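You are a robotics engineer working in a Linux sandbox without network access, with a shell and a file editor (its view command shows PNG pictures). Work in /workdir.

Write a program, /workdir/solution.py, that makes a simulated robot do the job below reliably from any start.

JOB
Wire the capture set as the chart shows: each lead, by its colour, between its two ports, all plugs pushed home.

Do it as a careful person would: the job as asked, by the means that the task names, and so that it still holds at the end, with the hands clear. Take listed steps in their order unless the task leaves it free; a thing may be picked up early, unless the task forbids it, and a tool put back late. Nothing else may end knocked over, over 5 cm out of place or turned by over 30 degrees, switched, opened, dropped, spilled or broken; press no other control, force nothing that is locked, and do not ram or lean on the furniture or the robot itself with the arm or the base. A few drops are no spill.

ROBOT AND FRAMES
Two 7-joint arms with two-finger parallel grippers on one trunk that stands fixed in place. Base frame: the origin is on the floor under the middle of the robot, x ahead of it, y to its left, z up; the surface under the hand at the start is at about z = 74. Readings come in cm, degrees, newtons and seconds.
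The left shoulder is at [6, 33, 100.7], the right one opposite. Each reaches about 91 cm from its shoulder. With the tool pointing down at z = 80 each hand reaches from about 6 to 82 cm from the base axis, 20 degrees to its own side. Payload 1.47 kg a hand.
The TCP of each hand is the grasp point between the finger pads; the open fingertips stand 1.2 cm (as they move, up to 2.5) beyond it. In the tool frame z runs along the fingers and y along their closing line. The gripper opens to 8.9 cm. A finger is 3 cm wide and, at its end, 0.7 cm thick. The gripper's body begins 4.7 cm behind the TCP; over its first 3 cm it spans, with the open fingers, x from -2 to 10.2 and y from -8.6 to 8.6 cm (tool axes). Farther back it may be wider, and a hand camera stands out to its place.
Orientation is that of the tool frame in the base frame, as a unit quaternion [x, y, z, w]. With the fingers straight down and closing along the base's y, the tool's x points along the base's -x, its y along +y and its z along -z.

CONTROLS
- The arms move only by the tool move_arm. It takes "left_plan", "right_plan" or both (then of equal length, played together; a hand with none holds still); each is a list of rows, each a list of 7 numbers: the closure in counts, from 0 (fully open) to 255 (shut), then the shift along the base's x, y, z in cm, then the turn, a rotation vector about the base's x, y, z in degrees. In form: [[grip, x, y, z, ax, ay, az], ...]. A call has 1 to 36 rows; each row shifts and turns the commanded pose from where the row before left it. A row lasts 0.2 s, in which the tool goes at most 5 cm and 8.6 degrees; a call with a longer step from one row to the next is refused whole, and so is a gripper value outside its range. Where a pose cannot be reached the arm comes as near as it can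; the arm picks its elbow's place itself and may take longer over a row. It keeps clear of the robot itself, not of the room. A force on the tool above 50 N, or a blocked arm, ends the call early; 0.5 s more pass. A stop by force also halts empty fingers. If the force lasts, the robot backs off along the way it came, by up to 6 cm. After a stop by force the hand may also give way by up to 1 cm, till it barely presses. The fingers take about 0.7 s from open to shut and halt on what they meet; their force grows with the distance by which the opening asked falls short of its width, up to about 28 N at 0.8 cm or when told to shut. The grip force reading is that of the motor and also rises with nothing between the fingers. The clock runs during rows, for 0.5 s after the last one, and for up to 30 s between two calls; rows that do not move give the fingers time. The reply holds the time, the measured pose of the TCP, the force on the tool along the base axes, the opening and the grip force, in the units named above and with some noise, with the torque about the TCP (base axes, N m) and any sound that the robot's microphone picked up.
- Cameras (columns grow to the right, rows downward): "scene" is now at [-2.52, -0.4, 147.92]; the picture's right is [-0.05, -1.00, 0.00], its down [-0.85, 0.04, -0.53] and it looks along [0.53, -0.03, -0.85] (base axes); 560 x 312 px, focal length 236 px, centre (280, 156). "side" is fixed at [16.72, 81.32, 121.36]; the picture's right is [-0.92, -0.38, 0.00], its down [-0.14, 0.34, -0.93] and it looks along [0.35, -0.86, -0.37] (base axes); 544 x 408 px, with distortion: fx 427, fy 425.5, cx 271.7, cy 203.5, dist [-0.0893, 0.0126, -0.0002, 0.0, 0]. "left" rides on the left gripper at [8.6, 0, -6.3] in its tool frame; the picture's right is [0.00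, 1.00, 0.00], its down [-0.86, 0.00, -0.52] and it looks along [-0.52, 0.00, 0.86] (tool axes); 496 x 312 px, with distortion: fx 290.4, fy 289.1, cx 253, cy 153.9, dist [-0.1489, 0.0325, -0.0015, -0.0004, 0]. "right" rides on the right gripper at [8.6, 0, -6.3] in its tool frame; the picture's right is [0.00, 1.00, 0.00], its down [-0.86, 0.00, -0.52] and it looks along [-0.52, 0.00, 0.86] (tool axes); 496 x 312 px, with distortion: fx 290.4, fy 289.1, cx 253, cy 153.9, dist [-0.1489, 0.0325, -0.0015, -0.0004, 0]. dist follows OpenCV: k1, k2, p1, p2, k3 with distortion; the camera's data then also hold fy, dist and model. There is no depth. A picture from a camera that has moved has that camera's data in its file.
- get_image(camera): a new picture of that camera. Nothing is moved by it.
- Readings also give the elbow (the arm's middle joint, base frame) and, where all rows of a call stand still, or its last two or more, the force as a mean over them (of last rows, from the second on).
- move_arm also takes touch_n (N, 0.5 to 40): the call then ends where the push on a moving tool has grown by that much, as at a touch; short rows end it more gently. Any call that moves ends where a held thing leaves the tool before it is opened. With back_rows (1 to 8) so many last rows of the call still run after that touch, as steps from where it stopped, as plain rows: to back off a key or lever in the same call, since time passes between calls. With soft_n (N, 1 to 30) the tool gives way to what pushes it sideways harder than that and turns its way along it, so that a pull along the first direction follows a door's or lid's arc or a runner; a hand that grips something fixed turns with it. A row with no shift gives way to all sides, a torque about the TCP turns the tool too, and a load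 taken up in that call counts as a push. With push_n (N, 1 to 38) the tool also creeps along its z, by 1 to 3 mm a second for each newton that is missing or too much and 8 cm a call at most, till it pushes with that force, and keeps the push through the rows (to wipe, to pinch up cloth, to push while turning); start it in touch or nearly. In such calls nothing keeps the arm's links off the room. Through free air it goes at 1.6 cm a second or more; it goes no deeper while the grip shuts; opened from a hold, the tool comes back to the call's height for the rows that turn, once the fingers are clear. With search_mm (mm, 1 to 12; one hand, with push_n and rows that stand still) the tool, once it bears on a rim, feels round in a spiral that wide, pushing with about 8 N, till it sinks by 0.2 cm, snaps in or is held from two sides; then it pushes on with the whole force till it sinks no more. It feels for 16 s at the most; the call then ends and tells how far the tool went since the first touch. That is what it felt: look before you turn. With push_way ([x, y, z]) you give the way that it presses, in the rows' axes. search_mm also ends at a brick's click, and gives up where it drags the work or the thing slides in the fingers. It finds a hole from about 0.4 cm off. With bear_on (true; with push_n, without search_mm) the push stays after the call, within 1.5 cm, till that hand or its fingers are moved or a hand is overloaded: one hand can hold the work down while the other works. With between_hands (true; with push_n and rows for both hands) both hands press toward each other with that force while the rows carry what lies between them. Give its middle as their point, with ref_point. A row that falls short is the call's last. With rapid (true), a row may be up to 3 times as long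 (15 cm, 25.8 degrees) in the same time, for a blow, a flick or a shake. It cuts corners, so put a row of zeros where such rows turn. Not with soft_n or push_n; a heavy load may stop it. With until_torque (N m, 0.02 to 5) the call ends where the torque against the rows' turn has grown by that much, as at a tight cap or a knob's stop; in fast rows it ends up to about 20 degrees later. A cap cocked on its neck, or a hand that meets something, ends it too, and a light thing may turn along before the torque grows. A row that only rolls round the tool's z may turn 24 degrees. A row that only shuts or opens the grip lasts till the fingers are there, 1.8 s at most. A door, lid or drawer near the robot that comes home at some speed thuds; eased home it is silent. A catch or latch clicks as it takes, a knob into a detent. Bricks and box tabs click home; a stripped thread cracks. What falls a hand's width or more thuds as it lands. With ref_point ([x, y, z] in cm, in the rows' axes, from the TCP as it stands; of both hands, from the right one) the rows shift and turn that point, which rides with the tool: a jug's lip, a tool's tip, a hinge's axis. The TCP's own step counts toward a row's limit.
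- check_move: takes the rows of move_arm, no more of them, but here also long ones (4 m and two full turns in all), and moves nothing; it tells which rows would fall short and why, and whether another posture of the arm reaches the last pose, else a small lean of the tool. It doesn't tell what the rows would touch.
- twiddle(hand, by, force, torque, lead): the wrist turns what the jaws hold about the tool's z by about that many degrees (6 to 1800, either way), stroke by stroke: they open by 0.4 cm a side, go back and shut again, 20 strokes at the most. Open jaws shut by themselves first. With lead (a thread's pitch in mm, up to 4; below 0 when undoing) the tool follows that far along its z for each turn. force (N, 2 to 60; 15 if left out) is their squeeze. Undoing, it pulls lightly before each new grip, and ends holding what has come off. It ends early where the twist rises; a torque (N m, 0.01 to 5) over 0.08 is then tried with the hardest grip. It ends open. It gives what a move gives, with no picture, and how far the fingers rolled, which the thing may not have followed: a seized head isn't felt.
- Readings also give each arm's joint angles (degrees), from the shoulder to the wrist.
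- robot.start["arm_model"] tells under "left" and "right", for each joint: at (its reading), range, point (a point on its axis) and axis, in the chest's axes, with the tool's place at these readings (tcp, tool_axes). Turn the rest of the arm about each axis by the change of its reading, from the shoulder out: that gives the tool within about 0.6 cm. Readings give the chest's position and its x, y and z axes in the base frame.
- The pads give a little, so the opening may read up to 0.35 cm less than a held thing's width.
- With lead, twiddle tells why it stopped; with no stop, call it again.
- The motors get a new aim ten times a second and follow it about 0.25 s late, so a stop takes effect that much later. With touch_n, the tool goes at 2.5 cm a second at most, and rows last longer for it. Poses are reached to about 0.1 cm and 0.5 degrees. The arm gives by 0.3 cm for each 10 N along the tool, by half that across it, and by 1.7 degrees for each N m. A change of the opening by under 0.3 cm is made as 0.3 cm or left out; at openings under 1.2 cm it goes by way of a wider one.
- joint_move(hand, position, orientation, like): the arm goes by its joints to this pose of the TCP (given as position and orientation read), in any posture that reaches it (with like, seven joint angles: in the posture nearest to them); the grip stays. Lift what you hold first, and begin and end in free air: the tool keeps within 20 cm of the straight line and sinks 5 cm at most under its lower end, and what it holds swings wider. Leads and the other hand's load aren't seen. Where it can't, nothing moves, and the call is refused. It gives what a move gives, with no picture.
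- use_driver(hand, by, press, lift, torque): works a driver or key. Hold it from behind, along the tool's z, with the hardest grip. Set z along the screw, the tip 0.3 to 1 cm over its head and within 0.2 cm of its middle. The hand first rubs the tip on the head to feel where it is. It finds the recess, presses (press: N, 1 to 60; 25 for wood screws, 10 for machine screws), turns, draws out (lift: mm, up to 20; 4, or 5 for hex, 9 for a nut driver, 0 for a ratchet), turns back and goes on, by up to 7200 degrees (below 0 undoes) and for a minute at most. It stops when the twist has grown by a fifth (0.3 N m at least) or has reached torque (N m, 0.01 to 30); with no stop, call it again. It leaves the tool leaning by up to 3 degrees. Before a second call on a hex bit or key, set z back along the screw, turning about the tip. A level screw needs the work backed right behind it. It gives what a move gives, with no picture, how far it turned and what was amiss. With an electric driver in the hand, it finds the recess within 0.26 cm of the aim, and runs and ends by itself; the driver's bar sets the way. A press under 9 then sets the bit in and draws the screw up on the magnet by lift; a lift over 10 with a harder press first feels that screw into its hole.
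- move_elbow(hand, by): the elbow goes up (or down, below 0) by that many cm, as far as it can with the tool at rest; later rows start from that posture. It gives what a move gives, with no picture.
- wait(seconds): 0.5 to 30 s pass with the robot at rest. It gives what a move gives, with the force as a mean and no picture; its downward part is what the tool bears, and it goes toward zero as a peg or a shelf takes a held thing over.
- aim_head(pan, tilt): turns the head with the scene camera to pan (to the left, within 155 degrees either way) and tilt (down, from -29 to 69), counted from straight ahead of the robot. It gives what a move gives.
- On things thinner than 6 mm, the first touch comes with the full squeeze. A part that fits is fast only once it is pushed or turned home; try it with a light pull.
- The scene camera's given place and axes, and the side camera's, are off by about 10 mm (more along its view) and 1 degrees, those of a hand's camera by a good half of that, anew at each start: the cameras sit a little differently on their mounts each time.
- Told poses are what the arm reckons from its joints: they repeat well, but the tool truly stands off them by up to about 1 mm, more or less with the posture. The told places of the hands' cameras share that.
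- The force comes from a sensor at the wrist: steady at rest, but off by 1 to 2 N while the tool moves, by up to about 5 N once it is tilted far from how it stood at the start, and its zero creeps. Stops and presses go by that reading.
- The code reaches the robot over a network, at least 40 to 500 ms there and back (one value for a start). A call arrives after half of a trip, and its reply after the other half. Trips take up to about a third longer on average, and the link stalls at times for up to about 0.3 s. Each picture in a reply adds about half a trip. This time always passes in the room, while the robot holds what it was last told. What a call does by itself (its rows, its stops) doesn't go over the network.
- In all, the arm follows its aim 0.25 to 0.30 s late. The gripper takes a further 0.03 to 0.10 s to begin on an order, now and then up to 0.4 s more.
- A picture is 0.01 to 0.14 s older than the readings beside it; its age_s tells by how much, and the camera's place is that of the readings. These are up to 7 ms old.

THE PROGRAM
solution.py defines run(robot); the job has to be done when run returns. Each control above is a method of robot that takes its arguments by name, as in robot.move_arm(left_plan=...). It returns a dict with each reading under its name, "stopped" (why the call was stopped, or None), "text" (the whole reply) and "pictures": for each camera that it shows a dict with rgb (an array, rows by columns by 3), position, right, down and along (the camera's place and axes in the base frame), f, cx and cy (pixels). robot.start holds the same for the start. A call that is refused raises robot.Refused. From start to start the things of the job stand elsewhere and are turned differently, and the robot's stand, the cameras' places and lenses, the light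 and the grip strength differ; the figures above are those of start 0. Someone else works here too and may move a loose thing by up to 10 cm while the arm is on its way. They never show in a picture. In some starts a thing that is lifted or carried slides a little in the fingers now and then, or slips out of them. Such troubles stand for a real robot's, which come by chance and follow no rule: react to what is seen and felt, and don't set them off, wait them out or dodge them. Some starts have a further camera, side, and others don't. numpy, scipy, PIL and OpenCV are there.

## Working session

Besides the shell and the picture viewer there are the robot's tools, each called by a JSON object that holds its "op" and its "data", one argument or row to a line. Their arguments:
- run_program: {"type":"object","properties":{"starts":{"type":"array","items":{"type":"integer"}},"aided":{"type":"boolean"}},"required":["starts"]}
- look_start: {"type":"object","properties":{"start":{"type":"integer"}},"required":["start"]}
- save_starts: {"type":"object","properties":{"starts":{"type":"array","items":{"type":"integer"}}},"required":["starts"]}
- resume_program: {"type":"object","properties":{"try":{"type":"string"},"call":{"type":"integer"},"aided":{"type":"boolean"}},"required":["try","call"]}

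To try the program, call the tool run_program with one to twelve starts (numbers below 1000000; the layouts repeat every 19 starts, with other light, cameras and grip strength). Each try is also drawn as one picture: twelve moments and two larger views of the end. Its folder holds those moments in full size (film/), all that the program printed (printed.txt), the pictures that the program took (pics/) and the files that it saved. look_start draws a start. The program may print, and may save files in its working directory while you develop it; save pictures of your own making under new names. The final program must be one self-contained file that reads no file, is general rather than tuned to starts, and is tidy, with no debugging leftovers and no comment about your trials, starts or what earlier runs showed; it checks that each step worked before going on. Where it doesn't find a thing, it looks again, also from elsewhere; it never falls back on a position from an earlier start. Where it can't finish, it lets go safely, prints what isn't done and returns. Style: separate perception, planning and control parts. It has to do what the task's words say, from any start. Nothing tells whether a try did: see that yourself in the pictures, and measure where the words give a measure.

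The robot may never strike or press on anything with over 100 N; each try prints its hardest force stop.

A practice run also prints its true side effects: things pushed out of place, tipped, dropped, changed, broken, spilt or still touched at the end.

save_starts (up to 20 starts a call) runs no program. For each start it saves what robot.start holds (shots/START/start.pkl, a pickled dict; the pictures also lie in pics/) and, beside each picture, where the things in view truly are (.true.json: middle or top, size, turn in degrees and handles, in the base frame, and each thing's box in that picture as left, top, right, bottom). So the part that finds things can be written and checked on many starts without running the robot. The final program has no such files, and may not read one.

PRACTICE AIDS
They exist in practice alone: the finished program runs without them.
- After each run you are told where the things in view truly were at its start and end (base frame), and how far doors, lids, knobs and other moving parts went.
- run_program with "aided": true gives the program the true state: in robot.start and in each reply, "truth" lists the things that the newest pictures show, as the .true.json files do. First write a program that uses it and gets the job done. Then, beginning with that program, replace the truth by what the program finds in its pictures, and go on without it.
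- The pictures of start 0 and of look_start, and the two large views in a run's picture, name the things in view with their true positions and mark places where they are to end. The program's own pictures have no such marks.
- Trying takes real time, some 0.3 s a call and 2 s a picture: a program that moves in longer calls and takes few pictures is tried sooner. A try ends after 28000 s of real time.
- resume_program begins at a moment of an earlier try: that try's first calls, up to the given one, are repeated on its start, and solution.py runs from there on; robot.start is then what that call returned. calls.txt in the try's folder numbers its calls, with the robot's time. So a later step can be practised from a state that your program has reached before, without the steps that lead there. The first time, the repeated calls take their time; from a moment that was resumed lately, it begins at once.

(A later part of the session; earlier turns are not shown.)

```bash
cd /workdir && cat build.sh && wc -l src/*.py && cat src/a_head.py src/b_camera.py
```

```text
#!/bin/sh
cd /workdir; cat src/[a-y]_*.py > solution.py
[ "$1" = final ] || cat exp/shim.py $1 >> solution.py
python3 -c "import ast;ast.parse(open('solution.py').read())"; wc -l solution.py
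  100 src/a_head.py
  161 src/b_camera.py
  118 src/c_ports.py
  296 src/d_leads.py
  377 src/e_plan.py
  203 src/f_arm.py
  374 src/g_job.py
 1629 total
"""Wire the capture set as its chart shows.

The robot finds the ports and reads the chart, lays the leads out so that none is in another's
way, and then takes each plug to its port and pushes it home. Units: cm, degrees, newtons.
"""
import collections
import contextlib
import functools
import heapq
import itertools
from dataclasses import dataclass

import cv2
import numpy as np
from scipy import ndimage
from scipy.optimize import least_squares
from scipy.sparse import csr_matrix
from scipy.sparse.csgraph import dijkstra
from scipy.spatial import ConvexHull, cKDTree
from scipy.spatial.transform import Rotation

# ======================================================================================
# What is known of the kit and of the robot
# ======================================================================================


@dataclass(frozen=True)
class Kind:
    """A sort of plug: the size of its moulded body, the length of its metal tip, its port's shape."""
    length: float
    width: float
    height: float
    tip: float
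    round_port: bool


KINDS = {
    "orange": Kind(3.0, 1.7, 1.1, 0.9, False),
    "blue": Kind(3.0, 2.1, 1.2, 0.9, False),
    "yellow": Kind(3.0, 2.1, 1.2, 0.9, False),
    "green": Kind(3.0, 1.2, 1.2, 1.4, True),
}
BOOT_LENGTH = 0.9
CABLE_RADIUS = 0.18
CABLE_LEVEL = 0.3
CABLE_LENGTH = 34.5
CABLE_STEP = 0.25
NOMINAL_TABLE = 74.0

SIDES = {"left": 1, "right": -1}
SHOULDER = np.array([6.0, 33.0, 100.7])
WRIST_BEHIND_TCP = 24.7
WRIST_REACH = (25.0, 69.5)
FULLY_OPEN = 8.87
FINGER_HALF_WIDTH = 1.55
FINGER_THICKNESS = 0.7
FINGERTIP = 2.53
UP = np.array([0.0, 0.0, 1.0])
CAMERA_ORIGIN = np.array([8.63, 0.0, -6.35])
CAMERA_AXES = np.array([[0.0, 1.0, 0.0], [-0.8558, 0.0, -0.5173], [-0.5173, 0.0, 0.8558]])


def heading(yaw):
    """The level unit vector at this angle from the base's x."""
    return np.array([np.cos(np.radians(yaw)), np.sin(np.radians(yaw)), 0.0])


def bearing(vector):
    return float(np.degrees(np.arctan2(vector[1], vector[0])))


def wrap(angle):
    return (angle + 180) % 360 - 180


def unit(vectors):
    return vectors / np.maximum(np.linalg.norm(vectors, axis=-1, keepdims=True), 1e-9)


def placed(points, origin, yaw):
    """Points given in a thing's own axes, for the thing at this origin and heading."""
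    return origin + np.asarray(points, float) @ np.array([heading(yaw), heading(yaw + 90), UP])


def patch(xs, ys, step=0.2):
    """Points that fill a level rectangle."""
    x, y = np.meshgrid(*(np.linspace(low, high, int(round((high - low) / step)) + 1) for low, high in (xs, ys)))
    return np.c_[x.ravel(), y.ravel(), np.zeros(x.size)]


def evenly_spaced(points, step):
    along = np.r_[0, np.cumsum(np.linalg.norm(np.diff(points, axis=0), axis=1))]
    return np.stack([np.interp(np.arange(0, along[-1] + 1e-6, step), along, column) for column in points.T], 1)


def tool_rotation(yaw, pitch=0.0):
    """Fingers down and closing along y, then leaned forward by pitch and turned by yaw."""
    return Rotation.from_euler("yz", [-pitch, yaw], degrees=True) * Rotation.from_quat([0, 1, 0, 0])


# ======================================================================================
# Perception: cameras
# ======================================================================================


class Lens:
    """A camera at a place: maps points to pixels and pixels to rays."""

    def __init__(self, picture, origin, axes):
        self.origin, self.axes = origin, axes
        self.focal = np.array([picture["f"], picture.get("fy", picture["f"])], float)
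        self.centre = np.array([picture["cx"], picture["cy"]], float)
        self.distortion = np.array(picture.get("dist", np.zeros(5)), float)

    def project(self, points):
        local = (np.asarray(points, float) - self.origin) @ self.axes.T
        depth = np.maximum(local[..., 2], 1e-3)
        x, y = local[..., 0] / depth, local[..., 1] / depth
        r2 = np.minimum(x * x + y * y, 2.0)
        k1, k2, p1, p2, k3 = self.distortion
        radial = 1 + r2 * (k1 + r2 * (k2 + r2 * k3))
        u = x * radial + 2 * p1 * x * y + p2 * (r2 + 2 * x * x)
        v = y * radial + p1 * (r2 + 2 * y * y) + 2 * p2 * x * y
        return np.stack([u, v], -1) * self.focal + self.centre

    def rays(self, pixels):
        seen = ((np.asarray(pixels, float) - self.centre) / self.focal).reshape(-1, 1, 2)
        ideal = cv2.undistortPoints(seen, np.eye(3), self.distortion).reshape(-1, 2)
        return unit(np.c_[ideal, np.ones(len(ideal))] @ self.axes)


def told_place(picture):
    return np.array(picture["position"], float), np.array([picture[k] for k in ("right", "down", "along")], float)


def remounted(origin, axes, error):
    """A camera's place after a mount error: a shift and a turn, both in the camera's axes."""
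    return origin + error[:3] @ axes, Rotation.from_rotvec(error[3:], degrees=True).as_matrix().T @ axes


def read_pixels(image, pixels):
    return ndimage.map_coordinates(image, [pixels[..., 1], pixels[..., 0]], order=1)


def finger_outline(shut):
    """Points on the fingers' outline as the hand camera sees it, in tool axes, with the edge's
    direction and the direction out of the finger at each."""
    edges = [((1.605, 0.33, 0.0), (1.605, 0.57, 0.0), (0, 0, 1), 4),
             ((1.605, 0.69, -0.2), (1.61, 0.69, -0.85), (0, 1, 0), 6),
             ((0.805, 1.39, -1.31), (0.82, 1.39, -2.91), (0, 1, 0), 8)]
    if shut:
        edges += [((0.8, 0.9, -0.91), (0.8, 1.2, -0.91), (0, 0, 1), 4)]
        tip = np.array([0, -0.087, 2.24])
    else:
        edges += [((1.06, 0, 0.115), (-0.94, 0, 0.1), (0, -1, 0), 8),
                  ((-1.47, 0, -0.43), (-1.46, 0, -2.03), (0, -1, 0), 8)]
        tip = np.array([0.01, FULLY_OPEN / 2 + 0.038, 1.035])
    points = np.vstack([np.linspace(a, b, n) + tip for a, b, _, n in edges])
    along = np.vstack([np.tile(np.subtract(b, a), (n, 1)) for a, b, _, n in edges])
    outward = np.vstack([np.tile(way, (n, 1)) for _, _, way, n in edges])
    return [np.vstack([part, part * [1, -1, 1]]) for part in (points, along, outward)]


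def nearest_edge(image, pixels, normals, reach):
    """Where the image brightens most steeply along each normal."""
    steps = np.arange(-reach, reach + 0.01, 0.25)
    slope = np.gradient(read_pixels(image, pixels[:, None] + steps[:, None] * normals[:, None]), axis=1)
    near_peak = np.abs(steps - steps[slope.argmax(1)][:, None]) < 2.5
    weight = np.clip(slope - slope.max(1, keepdims=True) / 2, 0, None) * near_peak + 1e-9
    return pixels + normals * ((weight * steps).sum(1) / weight.sum(1))[:, None]


def find_mount_error(open_picture, shut_picture):
    """How a hand camera sits off its told place, from the outline of its own fingers; None where
    the outline was not found."""
    pictures, outlines = (open_picture, shut_picture), (finger_outline(shut=False), finger_outline(shut=True))
    images = [cv2.GaussianBlur(p["rgb"].max(2).astype(float), (0, 0), 0.8) for p in pictures]

    def drawn(guess):
        lens = Lens(open_picture, *remounted(CAMERA_ORIGIN, CAMERA_AXES, guess[:6]))
        for points, along, outward in outlines:
            pixels = lens.project(points)
            normals = unit(lens.project(points + 0.01 * along) - pixels)[:, ::-1] * [1, -1]
            normals *= np.sign(((lens.project(points + 0.01 * outward) - pixels) * normals).sum(1))[:, None]
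            yield pixels + guess[6] * normals, normals

    shifts = np.mgrid[-50:51:2, -50:51:2].reshape(2, -1).T[:, None]

    def best_shift(depth):
        contrast = 0
        for image, (pixels, normals) in zip(images, drawn(np.array([0, 0, depth, 0, 0, 0, 0]))):
            outer, inner = (np.log(10 + read_pixels(image, pixels + shifts + k * normals)) for k in (3, -3))
            contrast = contrast + np.clip(outer - inner, 0, 0.5).sum(1)
        sideways = -shifts[contrast.argmax(), 0] * (np.linalg.norm(CAMERA_ORIGIN) - depth) / open_picture["f"]
        return contrast.max(), [*sideways, depth, 0, 0, 0, 0]

    guess = np.array(max(best_shift(depth) for depth in np.arange(-1.5, 1.6, 0.25))[1])
    for reach in (10, 8, 6, 3, 3):
        edges = [(nearest_edge(image, pixels, normals, reach), normals)
                 for image, (pixels, normals) in zip(images, drawn(guess))]

        def misses(trial):
            offsets = [((pixels - edge) * normals).sum(1) for (pixels, _), (edge, normals) in zip(drawn(trial), edges)]
            return np.concatenate(offsets + [trial * [0.2, 0.2, 0.2, 0.3, 0.3, 0.3, reach / 10]])

        fit = least_squares(misses, guess, loss="cauchy", f_scale=reach / 12)
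        guess = fit.x
    return guess[:6] if np.median(np.abs(fit.fun)) < 0.4 else None


def chroma(rgb):
    """Two colour ratios that do not change with brightness."""
    level = np.log(cv2.GaussianBlur(rgb.astype(np.float32), (0, 0), 0.6) + 6)
    return np.dstack([level[..., 0] - level[..., 1], level[..., 1] - level[..., 2]])


def bench_colour(picture, point):
    """The chroma of the bench top around a point on it."""
    pixels = Lens(picture, *told_place(picture)).project(point + patch((-5, 8), (-20, 20), 0.3))
    return np.array([np.median(read_pixels(layer, pixels)) for layer in np.moveaxis(chroma(picture["rgb"]), 2, 0)])


def past_the_fingers(first, second):
    """One picture out of two from the same place, in which the dark fingers hide different parts."""
    brighter = cv2.blur(first["rgb"].max(2), (3, 3)) > cv2.blur(second["rgb"].max(2), (3, 3))
    return {**first, "rgb": np.where(brighter[..., None], first["rgb"], second["rgb"])}


LEAD_TINTS = {  # lowest and highest hue, faintest and full strength, all counted from the bench top's colour
    "orange": (4, 52, 0.2, 0.5),
    "yellow": (72, 110, 0.24, 0.75),
    "green": (125, 190, 0.22, 0.8),
    "blue": (222, 265, 0.5, 1.05),
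}


class View(Lens):
    """A picture, taken from its true place. For each pixel, shares tells how much of it has each
    lead's colour, and bare whether it shows the bench top."""

    def __init__(self, picture, mount_error, bench_chroma):
        super().__init__(picture, *remounted(*told_place(picture), mount_error))
        self.rgb = picture["rgb"]
        self.level = np.log(self.rgb.mean(2, dtype=np.float32) + 10)
        tint = chroma(self.rgb) - bench_chroma
        strength = np.linalg.norm(tint, axis=2)
        hue = np.degrees(np.arctan2(tint[..., 1], tint[..., 0])) % 360
        lit = self.rgb.max(2) > 0.35 * np.percentile(self.rgb.max(2), 70)
        red = ndimage.binary_dilation((tint[..., 0] > 0.68) & ((hue < 18) | (hue > 300)), iterations=3)
        self.bare = (strength < 0.2) * 1.0
        self.shares = {colour: np.minimum(strength / full, 1) * (lit & ~red & (strength > faint) & (hue > low) & (hue < high))
                       for colour, (low, high, faint, full) in LEAD_TINTS.items()}

    def sample(self, image, points):
        return read_pixels(image, self.project(points))

    def sees(self, points, margin=4):
        pixels = self.project(points)
        return ((pixels > margin) & (pixels < np.array(self.rgb.shape[1::-1]) - 1 - margin)).all(-1)
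```

```bash
cd /workdir && cat src/c_ports.py
```

```text
# ======================================================================================
# Perception: the ports and the chart
# ======================================================================================


@dataclass(eq=False)
class Port:
    """A port; a plug in it is home while it is seen to stand out by less than leeway."""
    place: np.ndarray
    is_round: bool
    filled: bool = False
    leeway: float = 0.16


def face_grid(x, ys, zs):
    y, z = np.meshgrid(ys, zs)
    return np.dstack([np.full_like(y, x), y, z])


def find_face(views, table, candidates):
    """The x of the devices' fronts: the upright plane on which neighbouring views agree best."""
    details = [ndimage.gaussian_filter(v.level, 0.8) - ndimage.gaussian_filter(v.level, 3) for v in views]
    heights = table + np.arange(0.5, 5.5, 0.08)

    def agreement(x):
        total = 0.0
        for (a, first), (b, second) in itertools.pairwise(zip(views, details)):
            grid = face_grid(x, (a.origin[1] + b.origin[1]) / 2 + np.arange(-9, 9, 0.08), heights)
            p, q = (np.diff(view.sample(image, grid), axis=1) for view, image in ((a, first), (b, second)))
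            total += (p * q).sum() / np.sqrt((p * p).sum() * (q * q).sum() + 1e-9)
        return total

    rough = max(candidates, key=agreement)
    return float(max(rough + np.arange(-0.2, 0.21, 0.04), key=agreement))


def port_likeness(face, scale, half_width, is_round):
    """For each point of a picture of the fronts: the share of its surroundings that is explained by
    a dark hole with a light rim."""
    z, y = np.mgrid[-0.75:0.751:1 / scale, -half_width - 0.7:half_width + 0.701:1 / scale]
    y -= y.mean()
    outside = np.hypot(y, z) - half_width if is_round else np.maximum(np.abs(y) - half_width, np.abs(z) - 0.27)
    hole, rim = (ndimage.gaussian_filter(m.astype(float), 0.08 * scale) for m in (outside < 0, abs(outside - 0.06) < 0.06))
    basis = np.linalg.qr(np.stack([p.ravel() for p in (np.ones_like(y), y, z, rim - hole, rim + hole)], 1))[0]
    parts = [cv2.filter2D(face, -1, column.reshape(y.shape)) for column in basis.T]
    spread = cv2.filter2D(face * face, -1, np.ones_like(y)) - sum(part ** 2 for part in parts[:3])
    right_way = parts[3] * np.sign(basis[:, 3] @ (rim - hole).ravel()) > 0
    return right_way * (parts[3] ** 2 + parts[4] ** 2) / (spread + 1e-4 * y.size)


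def find_ports(views, face_x, table, count):
    """The row of ports on the devices' fronts, from left to right; None unless that many show."""
    scale = 20
    stands = [view.origin[1] for view in views]
    ys = np.arange(max(stands) + 14, min(stands) - 14, -1 / scale)
    zs = table + np.arange(0.5, 6.0, 1 / scale)
    grid = face_grid(face_x, ys, zs)
    weights = [view.sees(grid) * np.exp(-((ys - view.origin[1]) / 7) ** 2) + 1e-9 for view in views]
    face = sum(w * view.sample(view.level, grid) for w, view in zip(weights, views)) / sum(weights)
    face = ndimage.gaussian_filter(face, 0.05 * scale)

    shapes = [(0.2, True), (0.66, False), (0.76, False)]
    likeness = np.array([port_likeness(face, scale, *shape) for shape in shapes])
    best = likeness.max(0)
    peaks = np.argwhere((best == ndimage.maximum_filter(best, (scale, 2 * scale))) & (best > 0.3))
    rows = [sorted((tuple(p) for p in peaks if abs(p[0] - row) <= 0.2 * scale), key=lambda p: -best[p])[:count]
            for row in peaks[:, 0]]
    row = max(rows, key=lambda found: sum(best[p] for p in found), default=[])
    if len(row) < count:
        return None
    height = np.mean([zs[p[0]] for p in row])
    return [Port(np.array([face_x, ys[p[1]], height]), shapes[likeness[:, p[0], p[1]].argmax()][1])
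            for p in sorted(row, key=lambda p: p[1])]


CHART_HUES = {"blue": (205, 270), "green": (110, 180), "orange": (0, 56), "yellow": (60, 100)}


def bracket_ends(line):
    """The upper ends of the two legs of a bracket, as pixels; None if it is no bracket."""
    v, u = np.nonzero(line)
    upper = v <= v.min() + 0.5 * np.ptp(v)
    columns = np.unique(u[upper])
    if len(columns) < 2 or np.diff(columns).max() < 8:
        return None
    left = u <= columns[np.diff(columns).argmax()]
    tops = [leg & (v <= v[leg].min() + 3) for leg in (upper & left, upper & ~left)]
    return [(u[top].mean(), v[top].mean()) for top in tops]


def read_chart(picture):
    """For each colour, the numbers of its two ports, counted from the left; None if unreadable.
    The chart draws each lead as a bracket that hangs from its two ports."""
    rgb = np.ascontiguousarray(picture["rgb"] if picture["down"][2] < 0 else picture["rgb"][::-1, ::-1])
    tint = cv2.GaussianBlur(chroma(rgb), (0, 0), 0.8) - chroma(cv2.medianBlur(rgb, 25))
    strength = np.linalg.norm(tint, axis=2) * (cv2.medianBlur(rgb.max(2), 25) > 0.5 * np.median(rgb.max(2)))
    hue = np.degrees(np.arctan2(tint[..., 1], tint[..., 0])) % 360

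    ends, region = [], np.ones(hue.shape, bool)
    for colour, (low, high) in CHART_HUES.items():
        own = strength * (region & (hue > low) & (hue < high))
        line = own > 0.5 * np.sort(own, axis=None)[-100]
        labels = ndimage.label(ndimage.binary_dilation(line, iterations=5))[0]
        line &= labels == np.bincount(labels[line], minlength=1).argmax()
        pair = bracket_ends(line) if line.any() else None
        if pair is None:
            return None
        ends += [(*end, colour) for end in pair]
        rows = np.flatnonzero(line.any(1))
        if colour == "blue":
            region[:max(rows[0] - 25, 0)] = region[rows[-1] + 20:] = False
    ends.sort()
    u, v = np.array([end[:2] for end in ends]).T
    if np.diff(u).min() < 5 or np.abs(np.polyval(np.polyfit(u, v, 1), u) - v).max() > 7:
        return None
    return {colour: [k for k, end in enumerate(ends) if end[2] == colour] for colour in KINDS}
```

```bash
cd /workdir && cat src/d_leads.py
```

```text
# ======================================================================================
# Perception: the bench and the leads on it
# ======================================================================================


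@dataclass
class Plug:
    """A plug: the middle of its moulded body, and the way its tip points."""
    kind: Kind
    centre: np.ndarray
    yaw: float

    @property
    def tail(self):
        return self.centre - heading(self.yaw) * (self.kind.length / 2 + BOOT_LENGTH)

    @property
    def area(self):
        half = self.kind.length / 2
        return placed(patch((-half, half + self.kind.tip), (-self.kind.width / 2, self.kind.width / 2), 0.4),
                      self.centre, self.yaw)


@dataclass
class Lead:
    """A lead as it lies: its plugs, and its cable's course from the first of them to the second."""
    colour: str
    plugs: list
    cable: np.ndarray

    @property
    def middle(self):
        return self.cable[len(self.cable) // 2]

    @property
    def area(self):
        return np.vstack([self.cable] + [plug.area for plug in self.plugs])


class Bench:
    """A map of the bench from above, kept up from the newest views."""
    STEP = 0.2
    CORNER = np.array([0.0, -70.0])

    def __init__(self, height):
        x, y = np.mgrid[0:80:self.STEP, 0:140:self.STEP] + self.CORNER[:, None, None]
        self.cells = np.dstack([x, y, np.zeros_like(x)])
        self.shares = {colour: np.zeros_like(x) for colour in KINDS}
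        self.bare = np.zeros_like(x)
        self.set_height(height)

    def set_height(self, height):
        self.height = height
        self.cells[..., 2] = height + CABLE_LEVEL

    def update(self, view, centre, radius):
        """Takes over what the view shows within a radius."""
        fresh = (np.linalg.norm(self.cells[..., :2] - centre[:2], axis=2) < radius) & view.sees(self.cells)
        self.bare[fresh] = view.sample(view.bare, self.cells[fresh])
        for colour, share in self.shares.items():
            share[fresh] = view.sample(view.shares[colour], self.cells[fresh])

    def read(self, layer, points):
        index = (np.asarray(points)[..., :2] - self.CORNER) / self.STEP
        return ndimage.map_coordinates(layer, [index[..., 0], index[..., 1]], order=1)

    def coloured(self, colours):
        return np.max([np.zeros_like(self.bare)] + [self.shares[colour] for colour in colours], axis=0)

    def slender(self, colour):
        """The shares of a colour, without things of that colour that are broader than any plug."""
        depth = self.distance_to(ndimage.gaussian_filter(self.shares[colour], 1.5) < 0.3)
        broad = ndimage.binary_propagation(depth > 2.2, mask=depth > 0.6)
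        return self.shares[colour] * (self.distance_to(broad) > 1.2)

    def distance_to(self, mask):
        return ndimage.distance_transform_edt(~mask) * self.STEP

    def distance_from(self, points):
        return cKDTree(points[:, :2]).query(self.cells[..., :2], distance_upper_bound=3)[0]

    def forget(self, lead):
        """Wipes a lead off the map, as it no longer lies there."""
        self.shares[lead.colour][:] = 0
        self.bare[self.distance_from(lead.area) < 1.5] = 1

    def clutter(self, leads):
        """Where there is something else than bare bench, thin cables and these leads."""
        taken = self.bare < 0.5
        for lead in leads:
            taken &= self.distance_from(lead.area) > 1.0
        return ndimage.binary_opening(taken, np.ones((6, 6)))

    def back_edge(self):
        """The x at which the widest strip of bare bench ends."""
        middle = np.abs(self.cells[0, :, 1]) < 12
        strips = ndimage.label(self.bare[:, middle].mean(1) > 0.4)[0]
        return self.cells[strips == 1 + np.bincount(strips)[1:].argmax(), 0, 0].max()


def find_plugs(bench, colour):
    """The plugs of this colour that the map shows, the clearest first."""
    kind = KINDS[colour]
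    own = np.minimum(bench.slender(colour) / 0.75, 1)
    perhaps = np.maximum(own, 0.7 * np.minimum(bench.coloured(set(KINDS) - {colour}) / 0.4, 1))
    long, wide = kind.length / 2, kind.width / 2
    body = patch((-long + 0.2, long - 0.2), (-wide + 0.15, wide - 0.15), 0.3)
    boot = patch((-long - BOOT_LENGTH - 0.4, -long - 0.4), (0, 0))
    around = np.vstack([patch((-long - 0.5, long + 0.5), (y, y), 0.4) for y in (-wide - 0.45, wide + 0.45)]
                       + [patch((long + 0.5, long + 0.9), (-wide, wide), 0.4)])

    solid = ndimage.gaussian_filter(own, 0.45 / bench.STEP)
    peaks = (solid == ndimage.maximum_filter(solid, 9)) & (solid > 0.55)
    found = []
    for peak in bench.cells[peaks]:
        centres = (peak + patch((-1, 1), (-1, 1)))[:, None]

        def likeness(yaw):
            on_body, on_boot, beside = (bench.read(layer, placed(part, centres, yaw)).mean(1)
                                        for layer, part in ((perhaps, body), (perhaps, boot), (own, around)))
            score = 0.7 * on_body + 0.3 * on_boot - beside
            return score.max(), yaw, centres[score >= score.max() - 0.01].mean((0, 1))

        found.append(max(map(likeness, range(-180, 180, 6)), key=lambda match: match[0]))
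    plugs = []
    for score, yaw, centre in sorted(found, key=lambda match: -match[0]):
        if score > 0.6 and all(np.linalg.norm((centre - plug.centre)[:2]) > 1.3 for plug in plugs):
            plugs.append(Plug(kind, np.array([*centre[:2], bench.height + kind.height / 2]), yaw))
    return plugs


class Courses:
    """The smooth courses that a cable of one colour may take over the map, as a graph whose nodes
    are a cell and a direction."""
    MOVES = np.array(sorted(((a, b) for a in range(-2, 3) for b in range(-2, 3) if np.gcd(a, b) == 1), key=bearing))

    def __init__(self, bench, colour):
        self.bench = bench
        own = ndimage.gaussian_filter(bench.slender(colour), 0.7)
        hidden = ndimage.maximum_filter(bench.coloured(set(KINDS) - {colour}), 3) > 0.2
        self.doubt = 1 - np.maximum(0.8 * np.minimum(own / 0.25, 1) + 0.2 * own, 0.5 * hidden)
        near = np.pad((bench.distance_to(own > 0.1) < np.where(hidden, 2.5, 1.0))[2:-2, 2:-2], 2)
        index = np.where(near, np.cumsum(near).reshape(near.shape) - 1, -1)
        cells, count = np.argwhere(near), len(self.MOVES)
        self.points = bench.cells[near]
        self.plain = np.flatnonzero(own[near] > 0.2)
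        edges = []
        for k, move in enumerate(self.MOVES):
            reached = index[tuple((cells + move).T)]
            begin = np.flatnonzero(reached >= 0)
            doubt = (self.doubt[near][begin] + self.doubt[near][reached[begin]]) / 2
            cost = np.linalg.norm(move) * bench.STEP * (0.3 + 2 * doubt)
            edges += [(cost + 0.15 * abs(turn), begin * count + (k + turn) % count, reached[begin] * count + k)
                      for turn in (-1, 0, 1)]
        cost, begin, end = map(np.concatenate, zip(*edges))
        self.graph = csr_matrix((cost, (begin, end)), shape=(len(cells) * count,) * 2)

    def from_plug(self, plug):
        """The cheapest courses from a plug's tail to every node: their costs and each node's forerunner."""
        cell = np.linalg.norm((self.points - plug.tail)[:, :2], axis=1).argmin()
        backward = np.flatnonzero(unit(self.MOVES) @ heading(plug.yaw)[:2] < -0.6)
        costs, forerunners, _ = dijkstra(self.graph, indices=cell * len(self.MOVES) + backward,
                                         return_predecessors=True, min_only=True)
        return costs.reshape(-1, len(self.MOVES)), forerunners

    def between(self, first, second):
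        """Courses from one plug to the other, each by way of another point that has the colour."""
        count = len(self.MOVES)
        totals = first[0] + np.roll(second[0], count // 2, axis=1)
        remaining = self.plain[np.argsort(totals[self.plain].min(1))]
        while len(remaining) and np.isfinite(totals[remaining[0]].min()):
            cell, k = remaining[0], totals[remaining[0]].argmin()
            nodes = (self.back_from(first[1], cell * count + k)[::-1]
                     + self.back_from(second[1], cell * count + (k + count // 2) % count)[1:])
            points = self.points[np.array(nodes) // count]
            remaining = remaining[cKDTree(points).query(self.points[remaining])[0] > 0.7]
            yield evenly_spaced(ndimage.gaussian_filter1d(points, 1.5, axis=0, mode="nearest"), CABLE_STEP)

    @staticmethod
    def back_from(forerunners, node):
        nodes = [node]
        while forerunners[nodes[-1]] >= 0:
            nodes.append(forerunners[nodes[-1]])
        return nodes


def find_lead(bench, colour):
    """The lead of this colour, if the map shows both its plugs and the cable between them."""
    plugs = find_plugs(bench, colour)[:5]
    if len(plugs) < 2:
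        return None
    courses = Courses(bench, colour)
    coloured = bench.shares[colour] > 0.2
    best, least = None, np.inf
    for (first, a), (second, b) in itertools.combinations([(plug, courses.from_plug(plug)) for plug in plugs], 2):
        for cable in courses.between(a, b):
            doubt, misfit = bench.read(courses.doubt, cable).mean(), abs(len(cable) * CABLE_STEP - CABLE_LENGTH)
            if doubt > 0.45 or misfit > 7:
                continue
            lead = Lead(colour, [first, second], cable)
            away = cKDTree(lead.area[:, :2]).query(bench.cells[coloured][:, :2])[0]
            left_over = (away > 0.6) & (away < 6)
            fault = 10 * doubt + 0.3 * misfit + bench.shares[colour][coloured][left_over].sum() * bench.STEP ** 2
            if fault < least:
                best, least = lead, fault
    return best


SIDEWAYS = np.arange(-1.2, 1.21, 0.05)


def crosswise(cable):
    return unit(np.cross(UP, np.gradient(cable, axis=0)))


def across(view, colour, cable):
    """The shares of a colour on a short line across a cable's course, at each of its points."""
    return view.sample(view.shares[colour], cable[:, None] + SIDEWAYS[:, None] * crosswise(cable)[:, None])


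def followed(view, lead, centre):
    """The lead with its cable, near a centre, shifted sideways to where a near view shows it; None
    if the view shows it elsewhere."""
    ridge = ndimage.gaussian_filter(across(view, lead.colour, lead.cable), (2, 3), mode="nearest")
    ridge *= np.exp(-SIDEWAYS ** 2 / 3)
    near = np.linalg.norm(lead.cable - centre, axis=1) < 5
    shown = near & (ridge.max(1) > 0.2)
    if shown.sum() < 0.7 * near.sum():
        return None
    shifts = np.interp(np.arange(len(near)), np.flatnonzero(shown), SIDEWAYS[ridge.argmax(1)][shown])
    return Lead(lead.colour, lead.plugs, lead.cable + ndimage.gaussian_filter1d(shifts, 2)[:, None] * crosswise(lead.cable))


def meeting_points(lead, other):
    """The points of a lead at which another one touches or crosses it."""
    return lead.area[cKDTree(other.area[:, :2]).query(lead.area[:, :2])[0] < 0.5]


def showing(view, lead, other):
    """How much of a lead's width a near view shows where it meets another: the upper one shows in full."""
    cable = evenly_spaced(lead.cable, 0.1)
    widths = (across(view, lead.colour, cable) > 0.3).sum(1)
    seen, neighbour = view.sees(cable), cKDTree(other.area[:, :2])
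    meeting = seen & (neighbour.query(cable[:, :2])[0] < 1.0)
    share = widths[meeting].min() / max(np.median(widths[seen]), 1) if meeting.any() else 1.0
    plug_met = any(neighbour.query(plug.area[:, :2])[0].min() < 0.4 for plug in lead.plugs)
    return min(share, 0.5 if plug_met else 1.0)


def body_corners(kind):
    """The corners of a plug's moulded body in its own axes."""
    angles = np.radians(np.arange(0, 360, 30))
    section = np.c_[np.cos(angles), np.sin(angles)] if kind.round_port else [(1, 1), (1, -1), (-1, 1), (-1, -1)]
    return np.array([(x, y, z) for x in (-1, 1) for y, z in section]) * [kind.length, kind.width, kind.height] / 2


def fit_plug(view, colour, plug):
    """The plug moved in its level so that its outline fits a near view, and the share of that
    outline which is amiss."""
    body = body_corners(plug.kind)
    boot = body_corners(Kind(BOOT_LENGTH, 0.65, 0.65, 0, True)) - [(plug.kind.length + BOOT_LENGTH) / 2, 0, 0]
    size = view.focal[0] / np.linalg.norm(plug.centre - view.origin)

    def outside(pose, part, pixels):
        edges = ConvexHull(view.project(placed(part, plug.centre + [*pose[:2], 0], plug.yaw + pose[2]))).equations
        return (pixels @ edges[:, :2].T + edges[:, 2]).max(1) / size

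    pose = np.zeros(3)
    pixels = (view.project(plug.centre) + np.mgrid[-4 * size:4 * size, -4 * size:4 * size].reshape(2, -1).T).round()
    for blur in (0.25, 0.08):
        near = pixels[outside(pose, body, pixels) < 0.6]
        seen = np.clip(4 * read_pixels(view.shares[colour], near) - 1.7, 0, 1)

        def misses(trial):
            return 0.5 - 0.5 * np.tanh(np.minimum(outside(trial, body, near), outside(trial, boot, near)) / blur) - seen

        fit = least_squares(misses, pose, x_scale=[1, 1, 30], diff_step=1e-3, max_nfev=30)
        pose = fit.x
    fitted = Plug(plug.kind, plug.centre + [*pose[:2], 0], plug.yaw + pose[2])
    return fitted, (np.abs(fit.fun) > 0.7).sum() / max((fit.fun + seen > 0.5).sum(), 1)



def seated_plug(colour, port):
    kind = KINDS[colour]
    return Plug(kind, port.place - [kind.length / 2, 0, 0], 0.0)


def standing_out(view, colour, port):
    """How far a near view shows a plug of this colour to stand out of a port; None if none is in it."""
    seated = seated_plug(colour, port)
    fitted, amiss = fit_plug(view, colour, seated)
    out, aside, _ = seated.centre - fitted.centre
    DEBUG.append(('seat', out, aside, fitted.yaw, amiss))
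    return out if amiss < 0.35 and abs(aside) < 0.4 and abs(fitted.yaw) < 15 and -0.5 < out < seated.kind.tip else None
```

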